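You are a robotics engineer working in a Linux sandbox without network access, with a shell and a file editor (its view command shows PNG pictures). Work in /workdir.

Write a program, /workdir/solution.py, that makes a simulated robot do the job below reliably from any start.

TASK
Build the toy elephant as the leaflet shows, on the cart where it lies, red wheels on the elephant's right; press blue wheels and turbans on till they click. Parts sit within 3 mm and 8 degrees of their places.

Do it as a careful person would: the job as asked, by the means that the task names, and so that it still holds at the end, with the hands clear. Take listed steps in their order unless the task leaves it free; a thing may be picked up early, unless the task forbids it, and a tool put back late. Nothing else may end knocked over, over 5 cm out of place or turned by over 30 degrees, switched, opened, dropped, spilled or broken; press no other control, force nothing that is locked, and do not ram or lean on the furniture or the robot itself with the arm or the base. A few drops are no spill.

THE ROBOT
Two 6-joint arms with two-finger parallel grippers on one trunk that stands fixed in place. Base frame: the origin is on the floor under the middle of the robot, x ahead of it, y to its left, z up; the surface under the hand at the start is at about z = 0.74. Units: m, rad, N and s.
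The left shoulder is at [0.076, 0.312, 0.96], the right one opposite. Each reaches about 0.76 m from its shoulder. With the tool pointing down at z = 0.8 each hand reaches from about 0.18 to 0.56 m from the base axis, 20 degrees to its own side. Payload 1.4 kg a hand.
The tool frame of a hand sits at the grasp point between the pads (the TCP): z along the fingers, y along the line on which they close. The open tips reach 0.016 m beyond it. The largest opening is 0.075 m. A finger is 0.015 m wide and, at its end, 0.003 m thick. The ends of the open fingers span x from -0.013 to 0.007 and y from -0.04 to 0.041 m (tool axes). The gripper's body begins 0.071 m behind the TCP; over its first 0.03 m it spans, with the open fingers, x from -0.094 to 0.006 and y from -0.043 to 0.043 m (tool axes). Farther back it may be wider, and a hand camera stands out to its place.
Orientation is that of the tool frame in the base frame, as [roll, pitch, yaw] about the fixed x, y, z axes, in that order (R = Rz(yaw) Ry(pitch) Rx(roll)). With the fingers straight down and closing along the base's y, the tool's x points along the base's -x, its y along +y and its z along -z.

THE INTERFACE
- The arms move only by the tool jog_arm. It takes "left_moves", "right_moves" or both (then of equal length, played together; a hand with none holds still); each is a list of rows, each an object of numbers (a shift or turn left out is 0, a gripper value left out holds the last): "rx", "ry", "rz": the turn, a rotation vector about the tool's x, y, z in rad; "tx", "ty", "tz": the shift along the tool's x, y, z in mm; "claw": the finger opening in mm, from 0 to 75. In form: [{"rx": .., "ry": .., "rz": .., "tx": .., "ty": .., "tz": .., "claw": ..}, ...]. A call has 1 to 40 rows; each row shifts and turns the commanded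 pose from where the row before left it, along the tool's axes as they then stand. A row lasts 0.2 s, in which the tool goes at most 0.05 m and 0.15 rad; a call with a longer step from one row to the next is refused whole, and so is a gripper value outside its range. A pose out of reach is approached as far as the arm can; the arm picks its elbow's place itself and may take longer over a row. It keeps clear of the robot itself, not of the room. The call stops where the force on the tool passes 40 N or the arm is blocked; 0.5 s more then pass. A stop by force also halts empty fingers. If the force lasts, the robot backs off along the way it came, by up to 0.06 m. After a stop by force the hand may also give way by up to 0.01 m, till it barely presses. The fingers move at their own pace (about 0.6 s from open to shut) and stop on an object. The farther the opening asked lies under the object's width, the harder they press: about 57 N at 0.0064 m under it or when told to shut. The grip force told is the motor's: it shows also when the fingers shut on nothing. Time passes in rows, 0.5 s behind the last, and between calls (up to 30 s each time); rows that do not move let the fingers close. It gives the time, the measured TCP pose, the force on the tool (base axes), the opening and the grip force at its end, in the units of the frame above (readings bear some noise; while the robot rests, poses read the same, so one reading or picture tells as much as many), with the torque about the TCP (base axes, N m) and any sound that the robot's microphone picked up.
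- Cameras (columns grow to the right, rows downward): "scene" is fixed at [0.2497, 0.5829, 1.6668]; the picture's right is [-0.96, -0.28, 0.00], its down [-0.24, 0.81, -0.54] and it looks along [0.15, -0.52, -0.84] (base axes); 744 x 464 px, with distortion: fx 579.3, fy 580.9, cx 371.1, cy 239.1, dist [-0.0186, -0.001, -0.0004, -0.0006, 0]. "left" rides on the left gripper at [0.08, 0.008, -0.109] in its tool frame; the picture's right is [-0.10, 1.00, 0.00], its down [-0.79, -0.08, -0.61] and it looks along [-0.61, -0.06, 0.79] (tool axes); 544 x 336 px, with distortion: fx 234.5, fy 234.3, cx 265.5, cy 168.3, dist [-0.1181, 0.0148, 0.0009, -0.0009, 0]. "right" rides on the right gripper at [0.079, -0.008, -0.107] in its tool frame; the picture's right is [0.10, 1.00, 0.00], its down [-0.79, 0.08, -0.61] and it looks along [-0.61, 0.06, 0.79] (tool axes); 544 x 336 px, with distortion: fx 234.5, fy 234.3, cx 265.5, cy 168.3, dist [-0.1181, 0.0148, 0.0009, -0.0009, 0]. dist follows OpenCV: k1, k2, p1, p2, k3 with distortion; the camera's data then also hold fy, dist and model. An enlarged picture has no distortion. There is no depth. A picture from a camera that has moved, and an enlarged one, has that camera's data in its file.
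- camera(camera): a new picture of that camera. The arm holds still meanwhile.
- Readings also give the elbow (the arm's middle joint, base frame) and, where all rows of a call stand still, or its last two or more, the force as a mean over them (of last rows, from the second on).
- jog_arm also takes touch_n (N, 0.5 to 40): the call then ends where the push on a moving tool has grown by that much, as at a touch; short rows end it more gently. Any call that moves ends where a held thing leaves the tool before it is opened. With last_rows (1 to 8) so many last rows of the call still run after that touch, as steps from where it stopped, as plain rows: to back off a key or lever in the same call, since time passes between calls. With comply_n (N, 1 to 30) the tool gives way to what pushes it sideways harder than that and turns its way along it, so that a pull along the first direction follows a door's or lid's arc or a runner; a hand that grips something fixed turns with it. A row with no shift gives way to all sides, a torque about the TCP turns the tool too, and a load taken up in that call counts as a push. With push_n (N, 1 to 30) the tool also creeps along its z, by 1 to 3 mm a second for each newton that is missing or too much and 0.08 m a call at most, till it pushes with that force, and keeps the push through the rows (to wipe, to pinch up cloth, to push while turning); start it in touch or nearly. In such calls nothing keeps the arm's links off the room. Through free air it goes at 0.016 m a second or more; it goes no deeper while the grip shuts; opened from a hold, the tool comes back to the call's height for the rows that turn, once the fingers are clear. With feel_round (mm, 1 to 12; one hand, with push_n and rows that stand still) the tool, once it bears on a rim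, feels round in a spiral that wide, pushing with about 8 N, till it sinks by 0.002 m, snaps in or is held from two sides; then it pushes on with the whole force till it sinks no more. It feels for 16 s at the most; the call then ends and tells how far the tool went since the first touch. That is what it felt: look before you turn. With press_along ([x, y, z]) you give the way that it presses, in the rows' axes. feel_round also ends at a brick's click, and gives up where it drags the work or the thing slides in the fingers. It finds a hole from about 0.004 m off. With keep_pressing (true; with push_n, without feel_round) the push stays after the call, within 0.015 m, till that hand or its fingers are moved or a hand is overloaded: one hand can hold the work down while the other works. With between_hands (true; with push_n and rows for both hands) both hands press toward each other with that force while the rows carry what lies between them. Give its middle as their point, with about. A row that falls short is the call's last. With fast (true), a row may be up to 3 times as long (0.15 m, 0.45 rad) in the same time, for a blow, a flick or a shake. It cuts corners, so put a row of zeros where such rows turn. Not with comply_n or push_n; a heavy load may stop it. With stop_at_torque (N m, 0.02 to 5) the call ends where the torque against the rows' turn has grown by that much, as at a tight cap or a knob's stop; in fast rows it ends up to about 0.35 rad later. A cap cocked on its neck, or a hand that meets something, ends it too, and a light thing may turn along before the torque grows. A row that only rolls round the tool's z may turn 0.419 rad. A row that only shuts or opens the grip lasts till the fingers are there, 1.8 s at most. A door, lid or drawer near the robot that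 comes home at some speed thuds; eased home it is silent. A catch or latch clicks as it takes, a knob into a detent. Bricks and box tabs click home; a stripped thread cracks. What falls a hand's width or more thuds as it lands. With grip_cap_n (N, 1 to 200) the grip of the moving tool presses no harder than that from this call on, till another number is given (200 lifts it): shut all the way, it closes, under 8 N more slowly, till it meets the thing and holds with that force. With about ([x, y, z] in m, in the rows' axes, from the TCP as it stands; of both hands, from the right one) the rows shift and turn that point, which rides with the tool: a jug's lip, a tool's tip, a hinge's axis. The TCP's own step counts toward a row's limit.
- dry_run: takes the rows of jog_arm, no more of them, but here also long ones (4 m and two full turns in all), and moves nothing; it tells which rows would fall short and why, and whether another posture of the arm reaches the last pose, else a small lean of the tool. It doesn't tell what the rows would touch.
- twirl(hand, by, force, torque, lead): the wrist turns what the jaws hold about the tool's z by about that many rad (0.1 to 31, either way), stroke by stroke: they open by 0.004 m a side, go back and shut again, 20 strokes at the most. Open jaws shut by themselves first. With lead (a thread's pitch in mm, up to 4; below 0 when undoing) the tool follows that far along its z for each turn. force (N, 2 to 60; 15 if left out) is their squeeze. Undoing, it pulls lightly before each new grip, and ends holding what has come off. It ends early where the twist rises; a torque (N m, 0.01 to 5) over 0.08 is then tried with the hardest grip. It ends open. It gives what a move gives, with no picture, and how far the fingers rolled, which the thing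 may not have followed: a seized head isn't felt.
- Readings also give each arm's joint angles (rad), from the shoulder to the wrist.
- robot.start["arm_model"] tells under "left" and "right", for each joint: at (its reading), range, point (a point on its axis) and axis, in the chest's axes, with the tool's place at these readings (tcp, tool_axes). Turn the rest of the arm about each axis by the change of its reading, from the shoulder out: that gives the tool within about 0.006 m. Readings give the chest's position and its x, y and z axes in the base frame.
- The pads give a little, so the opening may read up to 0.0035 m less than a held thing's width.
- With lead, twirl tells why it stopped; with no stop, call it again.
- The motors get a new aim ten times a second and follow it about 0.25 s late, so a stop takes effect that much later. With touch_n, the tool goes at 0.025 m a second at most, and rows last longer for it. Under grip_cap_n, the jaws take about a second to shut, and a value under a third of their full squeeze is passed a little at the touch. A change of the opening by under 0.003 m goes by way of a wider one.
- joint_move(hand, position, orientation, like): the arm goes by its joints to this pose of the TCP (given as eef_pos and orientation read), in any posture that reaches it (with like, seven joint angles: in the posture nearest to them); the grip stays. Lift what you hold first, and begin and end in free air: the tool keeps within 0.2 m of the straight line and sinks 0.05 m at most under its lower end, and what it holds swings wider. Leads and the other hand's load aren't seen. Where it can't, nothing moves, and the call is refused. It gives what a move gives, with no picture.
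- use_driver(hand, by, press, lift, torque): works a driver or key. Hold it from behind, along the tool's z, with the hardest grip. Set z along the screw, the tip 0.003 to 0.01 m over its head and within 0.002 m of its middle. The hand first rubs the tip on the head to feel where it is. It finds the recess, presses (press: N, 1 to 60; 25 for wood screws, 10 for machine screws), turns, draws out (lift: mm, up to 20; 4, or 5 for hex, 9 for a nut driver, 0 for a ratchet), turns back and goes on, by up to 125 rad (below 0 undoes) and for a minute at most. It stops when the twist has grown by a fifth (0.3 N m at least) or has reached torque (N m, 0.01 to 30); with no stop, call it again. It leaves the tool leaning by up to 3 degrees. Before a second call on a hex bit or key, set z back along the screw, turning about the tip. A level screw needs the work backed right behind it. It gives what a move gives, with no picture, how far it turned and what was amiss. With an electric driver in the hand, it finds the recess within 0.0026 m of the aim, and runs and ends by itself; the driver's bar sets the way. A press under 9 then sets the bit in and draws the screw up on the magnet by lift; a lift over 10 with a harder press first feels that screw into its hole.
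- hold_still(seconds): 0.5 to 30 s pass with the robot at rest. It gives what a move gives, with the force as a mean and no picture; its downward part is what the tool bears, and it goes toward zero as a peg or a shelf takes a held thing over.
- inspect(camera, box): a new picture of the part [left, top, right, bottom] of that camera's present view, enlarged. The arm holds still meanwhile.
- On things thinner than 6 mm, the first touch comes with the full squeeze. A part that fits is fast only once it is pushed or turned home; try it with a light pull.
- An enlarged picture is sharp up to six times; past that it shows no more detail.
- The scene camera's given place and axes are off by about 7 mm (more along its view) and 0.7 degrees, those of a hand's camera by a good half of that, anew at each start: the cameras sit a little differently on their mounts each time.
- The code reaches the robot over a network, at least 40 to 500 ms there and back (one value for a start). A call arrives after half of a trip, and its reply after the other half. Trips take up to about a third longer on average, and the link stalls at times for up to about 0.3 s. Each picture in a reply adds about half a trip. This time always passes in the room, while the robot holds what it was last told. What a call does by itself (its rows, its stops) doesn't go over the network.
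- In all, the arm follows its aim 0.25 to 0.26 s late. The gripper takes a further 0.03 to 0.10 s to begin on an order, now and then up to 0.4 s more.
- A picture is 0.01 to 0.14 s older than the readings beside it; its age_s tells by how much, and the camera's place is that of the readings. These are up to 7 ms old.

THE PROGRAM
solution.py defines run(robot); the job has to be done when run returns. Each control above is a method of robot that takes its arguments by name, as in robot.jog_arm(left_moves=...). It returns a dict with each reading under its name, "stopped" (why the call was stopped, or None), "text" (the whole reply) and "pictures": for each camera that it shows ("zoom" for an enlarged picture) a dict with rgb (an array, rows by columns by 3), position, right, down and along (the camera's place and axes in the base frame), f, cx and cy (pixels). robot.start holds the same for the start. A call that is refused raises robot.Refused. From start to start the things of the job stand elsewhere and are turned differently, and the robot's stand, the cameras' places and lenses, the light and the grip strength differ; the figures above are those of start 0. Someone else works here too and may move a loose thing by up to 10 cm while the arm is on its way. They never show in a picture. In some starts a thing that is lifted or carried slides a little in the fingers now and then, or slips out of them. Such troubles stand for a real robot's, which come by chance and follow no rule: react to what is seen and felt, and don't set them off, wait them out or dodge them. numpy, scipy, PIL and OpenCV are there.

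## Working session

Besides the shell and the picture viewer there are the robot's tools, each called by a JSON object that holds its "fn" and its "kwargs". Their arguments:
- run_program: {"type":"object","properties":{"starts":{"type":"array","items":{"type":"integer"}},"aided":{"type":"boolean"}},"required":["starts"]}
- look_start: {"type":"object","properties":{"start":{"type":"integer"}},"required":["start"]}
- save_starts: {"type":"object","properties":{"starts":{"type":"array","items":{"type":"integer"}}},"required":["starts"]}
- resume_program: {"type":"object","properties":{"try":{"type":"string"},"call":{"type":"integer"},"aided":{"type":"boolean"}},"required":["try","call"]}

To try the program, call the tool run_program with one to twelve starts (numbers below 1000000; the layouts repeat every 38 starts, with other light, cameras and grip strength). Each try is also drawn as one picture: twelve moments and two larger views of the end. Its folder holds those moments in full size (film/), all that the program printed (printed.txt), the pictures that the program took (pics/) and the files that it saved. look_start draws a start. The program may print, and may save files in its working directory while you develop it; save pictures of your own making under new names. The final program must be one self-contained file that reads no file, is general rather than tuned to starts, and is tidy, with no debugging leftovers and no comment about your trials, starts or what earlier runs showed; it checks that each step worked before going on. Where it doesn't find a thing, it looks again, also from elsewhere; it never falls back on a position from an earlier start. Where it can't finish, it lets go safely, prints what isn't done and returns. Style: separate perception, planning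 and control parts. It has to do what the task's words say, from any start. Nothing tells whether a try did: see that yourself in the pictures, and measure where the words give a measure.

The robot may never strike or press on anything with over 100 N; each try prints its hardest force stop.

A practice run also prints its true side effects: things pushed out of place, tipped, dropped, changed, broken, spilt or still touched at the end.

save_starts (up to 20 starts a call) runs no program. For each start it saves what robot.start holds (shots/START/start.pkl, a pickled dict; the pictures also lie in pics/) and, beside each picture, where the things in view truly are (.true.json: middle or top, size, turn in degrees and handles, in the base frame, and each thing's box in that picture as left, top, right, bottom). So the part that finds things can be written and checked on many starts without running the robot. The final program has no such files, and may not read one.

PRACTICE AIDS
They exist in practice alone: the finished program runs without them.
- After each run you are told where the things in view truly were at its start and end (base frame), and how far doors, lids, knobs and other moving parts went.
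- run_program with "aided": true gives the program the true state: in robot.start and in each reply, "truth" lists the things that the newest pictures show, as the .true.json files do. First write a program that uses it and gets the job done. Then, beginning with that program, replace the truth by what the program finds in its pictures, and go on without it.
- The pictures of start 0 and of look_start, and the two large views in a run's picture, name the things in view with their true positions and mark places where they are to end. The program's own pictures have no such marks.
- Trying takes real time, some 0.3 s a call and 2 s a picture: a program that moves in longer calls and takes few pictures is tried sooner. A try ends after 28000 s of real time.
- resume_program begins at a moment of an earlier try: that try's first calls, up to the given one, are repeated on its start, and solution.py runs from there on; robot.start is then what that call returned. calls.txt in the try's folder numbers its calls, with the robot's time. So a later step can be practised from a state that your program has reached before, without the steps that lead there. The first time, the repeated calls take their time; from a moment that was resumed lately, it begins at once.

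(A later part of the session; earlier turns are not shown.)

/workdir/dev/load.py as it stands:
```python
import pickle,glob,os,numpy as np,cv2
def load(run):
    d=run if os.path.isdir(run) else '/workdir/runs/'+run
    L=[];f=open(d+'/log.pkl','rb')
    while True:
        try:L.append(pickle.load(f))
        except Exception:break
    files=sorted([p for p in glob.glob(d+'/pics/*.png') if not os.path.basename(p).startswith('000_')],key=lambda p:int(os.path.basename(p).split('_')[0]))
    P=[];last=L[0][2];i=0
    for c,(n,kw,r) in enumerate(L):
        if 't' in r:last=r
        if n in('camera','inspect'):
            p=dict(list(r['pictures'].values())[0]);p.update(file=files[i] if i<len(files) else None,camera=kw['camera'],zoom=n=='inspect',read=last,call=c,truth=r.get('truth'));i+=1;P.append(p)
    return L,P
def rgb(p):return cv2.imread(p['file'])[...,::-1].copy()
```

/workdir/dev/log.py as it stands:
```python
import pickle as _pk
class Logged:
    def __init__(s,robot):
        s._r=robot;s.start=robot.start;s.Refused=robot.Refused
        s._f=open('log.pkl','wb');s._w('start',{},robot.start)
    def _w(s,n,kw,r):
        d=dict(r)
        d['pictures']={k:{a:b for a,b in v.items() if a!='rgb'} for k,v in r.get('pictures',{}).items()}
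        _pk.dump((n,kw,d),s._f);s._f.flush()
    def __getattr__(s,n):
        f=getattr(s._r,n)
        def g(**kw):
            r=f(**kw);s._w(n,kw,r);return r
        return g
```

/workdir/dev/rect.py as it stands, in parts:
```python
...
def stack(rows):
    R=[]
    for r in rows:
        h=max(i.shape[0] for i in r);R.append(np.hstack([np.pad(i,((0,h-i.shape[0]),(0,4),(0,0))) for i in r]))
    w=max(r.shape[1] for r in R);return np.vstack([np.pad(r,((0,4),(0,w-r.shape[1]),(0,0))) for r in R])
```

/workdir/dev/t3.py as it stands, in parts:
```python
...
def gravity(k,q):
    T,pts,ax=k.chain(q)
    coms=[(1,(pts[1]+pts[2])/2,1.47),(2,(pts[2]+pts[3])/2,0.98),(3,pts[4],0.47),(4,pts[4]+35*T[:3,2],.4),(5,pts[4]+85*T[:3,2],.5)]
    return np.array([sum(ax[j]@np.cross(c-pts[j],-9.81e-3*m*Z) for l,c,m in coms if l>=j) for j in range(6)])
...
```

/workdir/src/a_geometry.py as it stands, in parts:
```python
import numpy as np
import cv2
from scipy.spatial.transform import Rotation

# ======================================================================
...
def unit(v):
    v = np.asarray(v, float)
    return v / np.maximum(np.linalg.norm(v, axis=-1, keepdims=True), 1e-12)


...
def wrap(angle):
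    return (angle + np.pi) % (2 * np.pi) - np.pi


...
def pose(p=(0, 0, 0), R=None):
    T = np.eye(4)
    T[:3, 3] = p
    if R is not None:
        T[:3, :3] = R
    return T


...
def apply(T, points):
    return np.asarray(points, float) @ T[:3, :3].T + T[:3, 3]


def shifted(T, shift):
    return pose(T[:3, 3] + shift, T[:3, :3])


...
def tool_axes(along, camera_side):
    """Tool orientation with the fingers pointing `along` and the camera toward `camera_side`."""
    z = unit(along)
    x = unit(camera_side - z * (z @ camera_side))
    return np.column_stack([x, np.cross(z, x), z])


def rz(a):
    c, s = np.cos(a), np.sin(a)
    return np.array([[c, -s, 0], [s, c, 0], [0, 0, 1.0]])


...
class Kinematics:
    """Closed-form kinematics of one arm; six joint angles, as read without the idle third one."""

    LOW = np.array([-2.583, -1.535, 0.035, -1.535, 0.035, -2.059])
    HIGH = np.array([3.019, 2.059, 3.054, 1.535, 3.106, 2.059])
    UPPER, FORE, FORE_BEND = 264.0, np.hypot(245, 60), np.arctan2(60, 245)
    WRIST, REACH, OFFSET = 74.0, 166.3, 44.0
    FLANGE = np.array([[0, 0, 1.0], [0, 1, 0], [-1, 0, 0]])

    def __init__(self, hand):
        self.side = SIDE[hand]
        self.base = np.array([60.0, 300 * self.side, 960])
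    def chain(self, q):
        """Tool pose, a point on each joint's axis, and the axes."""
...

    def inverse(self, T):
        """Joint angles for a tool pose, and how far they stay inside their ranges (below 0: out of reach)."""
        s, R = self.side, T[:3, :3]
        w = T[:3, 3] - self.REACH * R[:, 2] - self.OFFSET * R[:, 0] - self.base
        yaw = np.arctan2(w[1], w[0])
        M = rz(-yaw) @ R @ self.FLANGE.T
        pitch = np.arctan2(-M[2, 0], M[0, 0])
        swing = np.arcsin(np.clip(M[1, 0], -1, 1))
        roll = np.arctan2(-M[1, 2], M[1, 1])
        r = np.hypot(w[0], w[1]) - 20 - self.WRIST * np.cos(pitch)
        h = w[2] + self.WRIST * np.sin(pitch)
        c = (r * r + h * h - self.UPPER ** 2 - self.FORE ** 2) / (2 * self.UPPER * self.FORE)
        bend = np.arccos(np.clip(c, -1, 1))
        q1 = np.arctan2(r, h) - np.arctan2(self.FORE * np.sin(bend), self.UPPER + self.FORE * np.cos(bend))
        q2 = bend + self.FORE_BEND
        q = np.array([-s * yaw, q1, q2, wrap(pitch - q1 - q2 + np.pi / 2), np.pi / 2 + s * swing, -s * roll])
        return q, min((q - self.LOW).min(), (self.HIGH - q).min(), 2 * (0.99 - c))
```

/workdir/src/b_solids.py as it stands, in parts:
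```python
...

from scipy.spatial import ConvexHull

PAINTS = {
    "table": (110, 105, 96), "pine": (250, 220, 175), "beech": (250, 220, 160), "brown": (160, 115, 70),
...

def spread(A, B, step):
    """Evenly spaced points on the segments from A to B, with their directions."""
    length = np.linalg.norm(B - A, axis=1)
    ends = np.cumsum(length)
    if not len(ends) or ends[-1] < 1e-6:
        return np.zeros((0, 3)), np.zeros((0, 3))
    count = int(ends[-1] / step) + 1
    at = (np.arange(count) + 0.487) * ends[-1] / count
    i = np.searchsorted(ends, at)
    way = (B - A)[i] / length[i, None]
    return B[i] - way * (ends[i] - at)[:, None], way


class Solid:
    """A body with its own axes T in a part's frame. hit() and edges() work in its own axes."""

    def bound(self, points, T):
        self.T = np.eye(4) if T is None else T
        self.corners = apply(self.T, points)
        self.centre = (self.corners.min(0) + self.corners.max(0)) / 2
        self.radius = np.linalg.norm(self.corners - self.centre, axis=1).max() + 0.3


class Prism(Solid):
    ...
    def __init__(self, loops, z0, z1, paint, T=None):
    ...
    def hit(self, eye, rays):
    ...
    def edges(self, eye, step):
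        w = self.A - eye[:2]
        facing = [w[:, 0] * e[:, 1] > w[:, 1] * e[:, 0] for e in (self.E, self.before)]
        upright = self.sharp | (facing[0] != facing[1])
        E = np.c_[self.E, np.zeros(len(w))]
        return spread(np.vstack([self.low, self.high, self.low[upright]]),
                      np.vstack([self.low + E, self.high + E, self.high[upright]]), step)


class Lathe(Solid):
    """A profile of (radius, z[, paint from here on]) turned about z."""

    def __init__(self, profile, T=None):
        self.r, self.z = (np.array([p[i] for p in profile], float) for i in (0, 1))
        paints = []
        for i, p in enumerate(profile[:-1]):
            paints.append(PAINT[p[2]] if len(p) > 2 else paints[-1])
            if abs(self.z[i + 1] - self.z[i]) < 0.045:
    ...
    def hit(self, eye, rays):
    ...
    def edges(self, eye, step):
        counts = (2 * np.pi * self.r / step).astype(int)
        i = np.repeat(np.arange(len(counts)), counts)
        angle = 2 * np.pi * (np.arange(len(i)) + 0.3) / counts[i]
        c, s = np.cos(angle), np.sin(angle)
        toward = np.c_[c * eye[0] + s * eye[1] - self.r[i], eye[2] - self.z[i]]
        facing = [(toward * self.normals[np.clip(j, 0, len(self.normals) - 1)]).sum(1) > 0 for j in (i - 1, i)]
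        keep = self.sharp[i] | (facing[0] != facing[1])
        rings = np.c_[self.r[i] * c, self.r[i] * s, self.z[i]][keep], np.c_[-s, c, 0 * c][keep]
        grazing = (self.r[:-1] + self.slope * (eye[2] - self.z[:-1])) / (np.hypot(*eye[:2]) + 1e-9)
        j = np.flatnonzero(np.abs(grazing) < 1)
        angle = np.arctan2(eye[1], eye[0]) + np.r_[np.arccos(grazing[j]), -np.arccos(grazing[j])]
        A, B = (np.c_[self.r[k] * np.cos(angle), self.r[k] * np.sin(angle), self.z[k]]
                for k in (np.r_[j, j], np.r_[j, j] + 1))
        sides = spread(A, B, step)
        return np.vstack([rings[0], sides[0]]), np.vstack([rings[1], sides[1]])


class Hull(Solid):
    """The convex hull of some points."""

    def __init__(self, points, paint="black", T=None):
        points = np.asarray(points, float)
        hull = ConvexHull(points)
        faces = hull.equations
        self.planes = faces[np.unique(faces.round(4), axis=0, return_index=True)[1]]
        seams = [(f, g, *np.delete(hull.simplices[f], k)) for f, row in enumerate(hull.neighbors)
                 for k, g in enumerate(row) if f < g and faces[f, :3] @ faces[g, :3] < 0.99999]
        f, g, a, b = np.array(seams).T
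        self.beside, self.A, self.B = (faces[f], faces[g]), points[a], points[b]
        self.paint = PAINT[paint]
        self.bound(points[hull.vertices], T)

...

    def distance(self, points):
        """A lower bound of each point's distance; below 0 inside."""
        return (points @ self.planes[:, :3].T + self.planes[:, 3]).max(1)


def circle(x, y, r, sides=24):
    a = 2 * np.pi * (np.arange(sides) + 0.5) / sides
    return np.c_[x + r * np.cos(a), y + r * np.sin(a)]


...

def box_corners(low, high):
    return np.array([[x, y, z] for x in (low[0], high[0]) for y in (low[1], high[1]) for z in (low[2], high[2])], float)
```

```bash
cd /workdir && cp -r src tmp/src_calib && python - <<'EOF'
import sys;sys.path.insert(0,'dev')
import build
open('src/c_shapes.py','w').write(build.shapes())
import os;os.rename('src/c_shapes.tpl','dev/c_shapes.tpl')
s=open('src/a_geometry.py').read()
s=s.replace('''import numpy as np
import cv2
from scipy.spatial.transform import Rotation
''','''"""Builds the toy elephant on its cart with two arms.

Perception lays the edges of the kit's known shapes on the pictures and keeps one belief about the cameras, the
arms' errors and the parts. Planning picks grips, regrasps and paths that are in reach and clear. Control moves
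the soft arms by that belief, and the builder checks each step of the leaflet before it takes the next.
"""
from functools import cached_property
from itertools import product

import cv2
import numpy as np
from scipy.spatial import ConvexHull
from scipy.spatial.transform import Rotation
''')
a=s.index('    def inverse(self, T):')
s=s[:a]+'''    def gravity(self, q):
        """The torque (N m) that the arm's own weight puts on each joint."""
        T, points, axes = self.chain(q)
        centres = np.array([points[1:3].mean(0), points[2:4].mean(0), *(points[4] + np.outer((0, 35, 85), T[:3, 2]))])
        weights = np.outer((1.47, 0.98, 0.47, 0.4, 0.5), -9.81e-3 * Z)
        return np.array([axes[j] @ np.cross(centres - points[j], weights)[max(j - 1, 0):].sum(0) for j in range(6)])

    def inverse(self, T):
        """Joint angles for one tool pose or many; the arm comes out straight where a pose is too far."""
        s = self.side
        w = T[..., :3, 3] - self.REACH * T[..., :3, 2] - self.OFFSET * T[..., :3, 0] - self.base
        yaw = np.arctan2(w[..., 1], w[..., 0])
        cos, sin = np.cos(yaw)[..., None], np.sin(yaw)[..., None]
        ahead, aside = cos * T[..., 0, :3] + sin * T[..., 1, :3], cos * T[..., 1, :3] - sin * T[..., 0, :3]
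        pitch = np.arctan2(-T[..., 2, 2], ahead[..., 2])
        swing = np.arcsin(np.clip(aside[..., 2], -1, 1))
        roll = np.arctan2(aside[..., 0], aside[..., 1])
        r = np.hypot(w[..., 0], w[..., 1]) - 20 - self.WRIST * np.cos(pitch)
        h = w[..., 2] + self.WRIST * np.sin(pitch)
        bend = np.arccos(np.clip((r * r + h * h - self.UPPER ** 2 - self.FORE ** 2) / (2 * self.UPPER * self.FORE), -1, 1))
        shoulder = np.arctan2(r, h) - np.arctan2(self.FORE * np.sin(bend), self.UPPER + self.FORE * np.cos(bend))
        elbow = bend + self.FORE_BEND
        wrist = wrap(pitch - shoulder - elbow + np.pi / 2)
        return np.stack([-s * yaw, shoulder, elbow, wrist, np.pi / 2 + s * swing, -s * roll], -1)

    def margin(self, q):
        """How far the joints stay inside their ranges; below 0 the pose is out of reach."""
        return np.minimum(q - self.LOW, self.HIGH - q).min(-1)

    def limited(self, q, margin):
        return np.clip(q, self.LOW + margin, self.HIGH - margin)
'''
s=s.replace("LOW = np.array([-2.583, -1.535, 0.035,","LOW = np.array([-2.583, -1.535, 0.5,")
s=s.replace('''def shifted(T, shift):
    return pose(T[:3, 3] + shift, T[:3, :3])
''','''def shifted(T, shift):
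    return pose(shift) @ T
''')
s=s.replace('''def rz(a):''','''def pointing(along):
    """Some orientation whose z axis lies along this direction."""
    return tool_axes(along, X if abs(unit(along)[0]) < 0.9 else Z)


def rz(a):''')
open('src/a_geometry.py','w').write(s)

s=open('src/b_solids.py').read()
s=s.replace("from scipy.spatial import ConvexHull\n\n","")
s=s.replace('''self.high[upright]]), step)

''','''self.high[upright]]), step)

    def surface(self, step):
        rim = np.vstack([self.low, spread(self.low, self.low + np.c_[self.E, np.zeros(len(self.E))], step)[0]])
        walls = [rim + height * Z for height in evenly(0, self.z1 - self.z0, step)]
        cap = np.array(list(product(*(evenly(a.min(), a.max(), step) for a in self.A.T), [self.z1])))
        eye = np.array([0.01, 0.02, 1e5])
        cap = cap[np.isfinite(self.hit(eye, unit(cap - eye))[0])]
        return np.vstack([*walls, cap])

''')
s=s.replace('''np.vstack([rings[1], sides[1]])

''','''np.vstack([rings[1], sides[1]])

    def surface(self, step):
        line = np.c_[self.r, 0 * self.r, self.z]
        line = np.vstack([line[self.sharp], spread(line[:-1], line[1:], step)[0]])
        rings = [(circle(0, 0, r, int(6 * r / step) + 3), z) for r, _, z in line]
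        return np.vstack([np.c_[ring, np.full(len(ring), z)] for ring, z in rings])

''')
s=s.replace('''    def distance(self, points):''','''    def surface(self, step):
        return np.vstack([self.corners, spread(self.A, self.B, step)[0]])

    def distance(self, points):''')
s=s.replace('''    def __init__(self, points, paint="black", T=None):''','''    def __init__(self, points, paint="black"):''').replace("self.bound(points[hull.vertices], T)","self.bound(points[hull.vertices], None)")
s=s.replace('''def spread(A, B, step):''','''def evenly(first, last, step):
    return np.linspace(first, last, int(np.ceil(abs(last - first) / step)) + 1)


def spread(A, B, step):''')
s=s.replace("hit() and edges() work in its own axes.","hit(), edges() and surface() work in its own axes.")
s=s[:s.index("def box_corners")]+'''def box_corners(low, high):
    return np.array(list(product(*zip(low, high))), float)


def rod(start, end, radius, paint="black"):
    ring = np.c_[circle(0, 0, radius, 8), np.zeros(8)] @ pointing(np.subtract(end, start)).T
    return Hull(np.vstack([ring + start, ring + end]), paint)


def surface_points(shape, step):
    return np.vstack([apply(solid.T, solid.surface(step)) for solid in shape])
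'''
open('src/b_solids.py','w').write(s)
EOF
cat > dev/build.py <<'EOF'
import glob,os,sys
W='/workdir/'
def source(upto='z'):
    return ''.join(open(f).read() for f in sorted(glob.glob(W+'src/[a-z]_*.py')) if os.path.basename(f)[0]<=upto)
if __name__=='__main__':
    s=source()
    if 'final' not in sys.argv:
        s+='\n'+open(W+'dev/log.py').read()+open(W+'dev/hooks.py').read()
        for f in sys.argv[1:]:s+='\n'+(open(f).read() if os.path.exists(f) else f)+'\n'
    open(W+'solution.py','w').write(s);compile(s,'solution.py','exec')
EOF
cat src/c_shapes.py | sed -n 5,200p; cat dev/rect.py | head -40
```

```text
# ======================================================================

def holder_shapes():
    """The cradle and the three racks, measured from the middle of the cradle's foot."""
    cradle = [block(0, 0, 134.1, 59.4, 0, 39, "brown")]
    for side in (-1, 1):
        cradle += [block(0, 34.2 * side, 59.6, 11.5, 0, 48.4, "brown"),
                   block(0, 49.8 * side, 59.6, 20, 0, 5.3, "brown")]
    axle_rack = [block(-75, 200.1, 139.8, 111.8, 0, 11.5, "brown",
                       [oblong(x, 238, 42.6, 15.1) for x in (-115, -35)])]
    for x in (-115, -35):
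        fork = [(-11.9, 12), (11.9, 12), (11.9, 29.8), (5.8, 29.8), (5.8, 22), (-5.8, 22), (-5.8, 29.8), (-11.9, 29.8)]
        axle_rack.append(cutout([np.add(fork, (x, 0))], 178.1, 188, "brown"))
    wheel_rack = [block(-75.1, -150, 139.8, 39.8, 0, 11.5, "brown",
                        [oblong(x, -150, 42.6, 15.1) for x in (-115, -35)])]
    ear_rack = [block(100.1, -215.2, 35.8, 149.8, 0, 15.4, "brown",
                      [oblong(100, -187, 8.4, 80), circle(100, -270.4, 5.1)])]
    return cradle, axle_rack, wheel_rack, ear_rack


def cart_shape():
    holes = [oblong(33.2 * end, 0, 27.8, 29.7) for end in (-1, 1)]
    holes += [circle(113.1 * end, 0, 10.2) for end in (-1, 1)]
    shape = [block(0, 0, 256, 59.8, 39, 47.4, "pine"), block(0, 0, 256, 59.8, 47.4, 53.1, "pine", holes)]
    for x in (-80.1, 80.1):
        shape.append(cutout([oblong(x, 30.2, 25.5, 22), circle(x, 27.8, 6.6, 16)], -29.9, 29.9, "pine"))
        shape.append(cutout([circle(x, 27.8, 6.8, 16)], -28.8, 28.8, "pine"))
        shape.append(cutout([circle(x, 27.8, 5.7, 16)], -28.9, 28.9, "black"))
    return shape


def wheel_shape(paint, hub):
    face = [(11.9, 6.5, "yellow"), (16, 6.5, paint), (22.1, 6.5), (23.7, 4.9)]
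    back = [(23.7, 4.9), (22.1, 6.5), (16, 6.5, "yellow"), (11.9, 6.5, paint), (hub, 6.5), (hub, -6.5)]
    return Lathe([(hub, -6.5, paint)] + [(r, -z, *rest) for r, z, *rest in face] + back)


def axle_shape():
    return [wheel_shape("red", 5.2),
            Lathe([(0, -6.5, "beech"), (5.2, -6.5), (5.2, 68.7), (3.5, 70.7), (3.5, 81), (2.6, 82.5), (0, 82.5)])]


def figure_shape(paint, peg):
    body = [(0, 0, paint), (8, 0), (8.8, 1), (8.8, 14.6, "yellow"), (8.8, 17.8, paint), (8.8, 20.8),
            (7.4, 25.5), (5.1, 28.5)]
    head = [(7.9 * np.cos(a), 35.7 + 7.9 * np.sin(a), "beech") for a in np.arange(-54, 91, 18) * DEG]
    if peg:
        head = head[:-2] + [(3.2, 43.3), (3.2, 46.5), (2.3, 47.4), (0, 47.4)]
    return [Lathe(body + head)]


def turban_shape():
    return [Lathe([(0, 5, "orange"), (3.2, 5), (3.2, 0), (8.6, 0), (10.4, 2.5), (10.4, 4.8, "white"),
                   (10.4, 7.4, "orange"), (10.4, 10.4), (8, 13.5), (4, 15.6), (0, 16)])]


def parasol_shape():
    return [Lathe([(0, 0, "beech"), (3, 0), (4, 1), (4, 70)]),
            Lathe([(0, 70, "yellow"), (27.9, 70), (27.9, 74.1, "orange"), (19.8, 82.1), (17, 83.5),
                   (7, 88), (7, 100), (4.5, 102.7), (0, 102.7)])]


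def elephant_shape():
    """Its origin lies on the ground between the feet; the trunk points along +x."""
    side = [(-45.7, 0), (-20.4, 0), (-20.4, 24), (-17.1, 29.5), (-12, 31.4), (12, 31.4), (17.1, 29.5), (20.4, 24), (20.4, 0),
            (45.7, 0), (45.7, 43), (49, 45.9), (64, 47.9), (70, 52.7), (72.5, 50), (72.2, 30), (74.6, 24),
            (81, 18.5), (87, 18), (94.2, 24), (95.5, 28), (90.5, 29.2), (86.5, 27.2), (84.3, 31),
            (84, 38), (93.3, 77), (91, 83), (84.4, 94), (81, 98.9), (74, 101.5), (54.1, 101.5),
            (54.1, 77.3), (46.1, 77.3), (46.1, 101.5), (38.3, 99.6), (32.4, 87.4), (-37, 87.4), (-42.5, 85.5),
            (-49.9, 74), (-53.7, 67), (-45.7, 34)]
    peg = np.vstack([np.c_[oblong(-4, 0, width, width), np.full(4, z)]
                     for width, z in ((9.1, 87), (9.1, 100.4), (6.8, 101.9))])
    tusk = [(62.3, 62.1), (66.2, 54.6), (80, 51.7), (89.8, 57.5), (77.9, 57.6)]
    return [cutout([side], -13.9, 13.9, "grey"), Hull(peg, "beech"), cutout([tusk], -14.1, 14.1, "white"),
            cutout([circle(74.1, 81.8, 4.3, 12)], -14.1, 14.1, "white"),
            cutout([circle(74.1, 81.8, 2.1, 12)], -14.2, 14.2, "black")]


def ears_shape():
    half = [(14.9, 26.4), (14.9, 8.8), (21, 0), (31, 0), (38.5, 7), (42.3, 17), (45, 30), (46, 40),
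            (42.9, 47.5), (36, 51.6), (29, 54.1), (21, 51.9), (10, 49.2), (4, 49.5)]
    return [cutout([half + [(-x, z) for x, z in half[::-1]]], -3.4, 3.4, "pink")]


def saddle_shape():
    half = [(14.7, 34.4), (14.7, 0), (19.5, 0), (19.5, 34.4)]
    walls = [Prism([np.multiply(half, (side, 1))], -26.9, 26.9, "red", pose(R=np.column_stack([Y, Z, X])))
             for side in (-1, 1)]
    return [block(0, 0, 2 * 26.9, 2 * 19.5, 34.4, 39.2, "red", [oblong(0, 0, 9.8, 9.8)])] + walls


def seat_shape():
    holes = [circle(-22.5, 0, 9.4), circle(22.5, 0, 9.4), circle(0, 0, 4.3, 16)]
    return [block(0, 0, 69.6, 33.7, 0, 8, "yellow", [oblong(0, 0, 10.4, 10.4)]),
            block(0, 0, 69.6, 33.7, 8, 9.7, "yellow"), block(0, 0, 69.6, 33.7, 9.7, 21.4, "yellow", holes)]


SHAPES = {"cart": cart_shape(), "axle": axle_shape(), "wheel": [wheel_shape("blue", 3.8)],
          "elephant": elephant_shape(), "ears": ears_shape(), "saddle": saddle_shape(), "seat": seat_shape(),
          "rider": figure_shape("blue", True), "turban": turban_shape(), "parasol": parasol_shape(),
          "guard": figure_shape("green", False)}


def finger_shape(side):
    """One finger in the tool's axes, its pad on the plane y = 0."""
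    end = [(5, 0, 16), (5.8, 1.9, 16), (-6.3, 0, 16), (-6.3, 1.9, 16)]
    tip = [(6.5, 0, 14), (6.4, 2.5, 14)]
    neck = [(6, 1, -10), (6.5, 6.4, -10), (-28.5, 0.5, -10), (-29, 6.5, -10)]
    root = [(6.5, 3.6, -50), (7.4, 21.7, -50), (-66.2, 3.8, -50), (-66.9, 23.6, -50)]
    slide = box_corners((-94, 2, -67), (5, 23, -50))
    return [Hull(np.multiply(points, (1, side, 1))) for points in (end + tip + neck, neck + root, slide)]


FINGERS = {side: finger_shape(side) for side in (-1, 1)}
import sys,json,pickle;sys.path[:0]=['/workdir/dev','/workdir/src']
from load import *;from a_geometry import *
from scipy.optimize import least_squares
def campose(p):
    R=np.column_stack([p['right'],p['down'],p['along']]);u,_,v=np.linalg.svd(R);return pose(np.array(p['position'])*1e3,u@v)
def proj(p,T,W):
    c=apply(inv(T),W);x=c[...,0]/c[...,2];y=c[...,1]/c[...,2]
    if p.get('dist') is not None:
        k1,k2,p1,p2,_=p['dist'];r=x*x+y*y;k=1+k1*r+k2*r*r
        x,y=x*k+2*p1*x*y+p2*(r+2*x*x),y*k+p1*(r+2*y*y)+2*p2*x*y
    return np.stack([p['cx']+p['f']*x,p['cy']+p.get('fy',p['f'])*y],-1)
def scenecal(s):
    p=json.load(open(f'/workdir/shots/{s}/pics/000_scene.json'));T=campose(p)
    th=[t for t in json.load(open(f'/workdir/shots/{s}/pics/000_scene.true.json'))['things'] if 'box' in t and t['name'].split()[-1] in('rider','guard','turban','seat','saddle')]
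    W=np.array([t['centre'] for t in th])*1e3;U=np.array([[(t['box'][0]+t['box'][2])/2,(t['box'][1]+t['box'][3])/2] for t in th])
    r=least_squares(lambda x:np.r_[(proj(p,nudged(T,x),W)-U).ravel()/.5,x/[7,7,7,.012,.012,.012]],np.zeros(6),loss='soft_l1')
    return nudged(T,r.x)
def rect(pics,T,F,lo,hi,sc,grid=10):
    a,b=np.meshgrid(np.arange(lo[0],hi[0],1/sc),np.arange(hi[1],lo[1],-1/sc))
    W=apply(F,np.stack([a,b,0*a],-1));out=np.zeros(a.shape+(3,),np.uint8)
    for p in sorted(pics,key=lambda p:p['f']):
        u=proj(p,T,W).astype(np.float32);im=rgb(p);m=(u[...,0]>2)&(u[...,1]>2)&(u[...,0]<im.shape[1]-3)&(u[...,1]<im.shape[0]-3)
        out[m]=cv2.remap(im,u[...,0],u[...,1],cv2.INTER_CUBIC)[m]
    o=out.copy()
    for x in range(int(np.ceil(lo[0]/grid))*grid,int(hi[0]),grid):
        c=int(round((x-lo[0])*sc));o[:,c]=(0,255,255);cv2.putText(out,str(x),(c-8,10),0,.33,(255,255,255));cv2.putText(o,str(x),(c-8,10),0,.33,(255,255,255))
    for y in range(int(np.ceil(lo[1]/grid+.01))*grid,int(hi[1]),grid):
        c=int(round((hi[1]-y)*sc));o[c]=(0,255,255);cv2.putText(out,str(y),(0,c+4),0,.33,(255,255,255));cv2.putText(o,str(y),(0,c+4),0,.33,(255,255,255))
    return cv2.addWeighted(out,.7,o,.3,0)
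XZ=np.column_stack([X,Z,-Y]);YZ=np.column_stack([Y,Z,X])
def save(f,im):cv2.imwrite(f,im[...,::-1])
def stack(rows):
    R=[]
    for r in rows:
        h=max(i.shape[0] for i in r);R.append(np.hstack([np.pad(i,((0,h-i.shape[0]),(0,4),(0,0))) for i in r]))
    w=max(r.shape[1] for r in R);return np.vstack([np.pad(r,((0,4),(0,w-r.shape[1]),(0,0))) for r in R])
```

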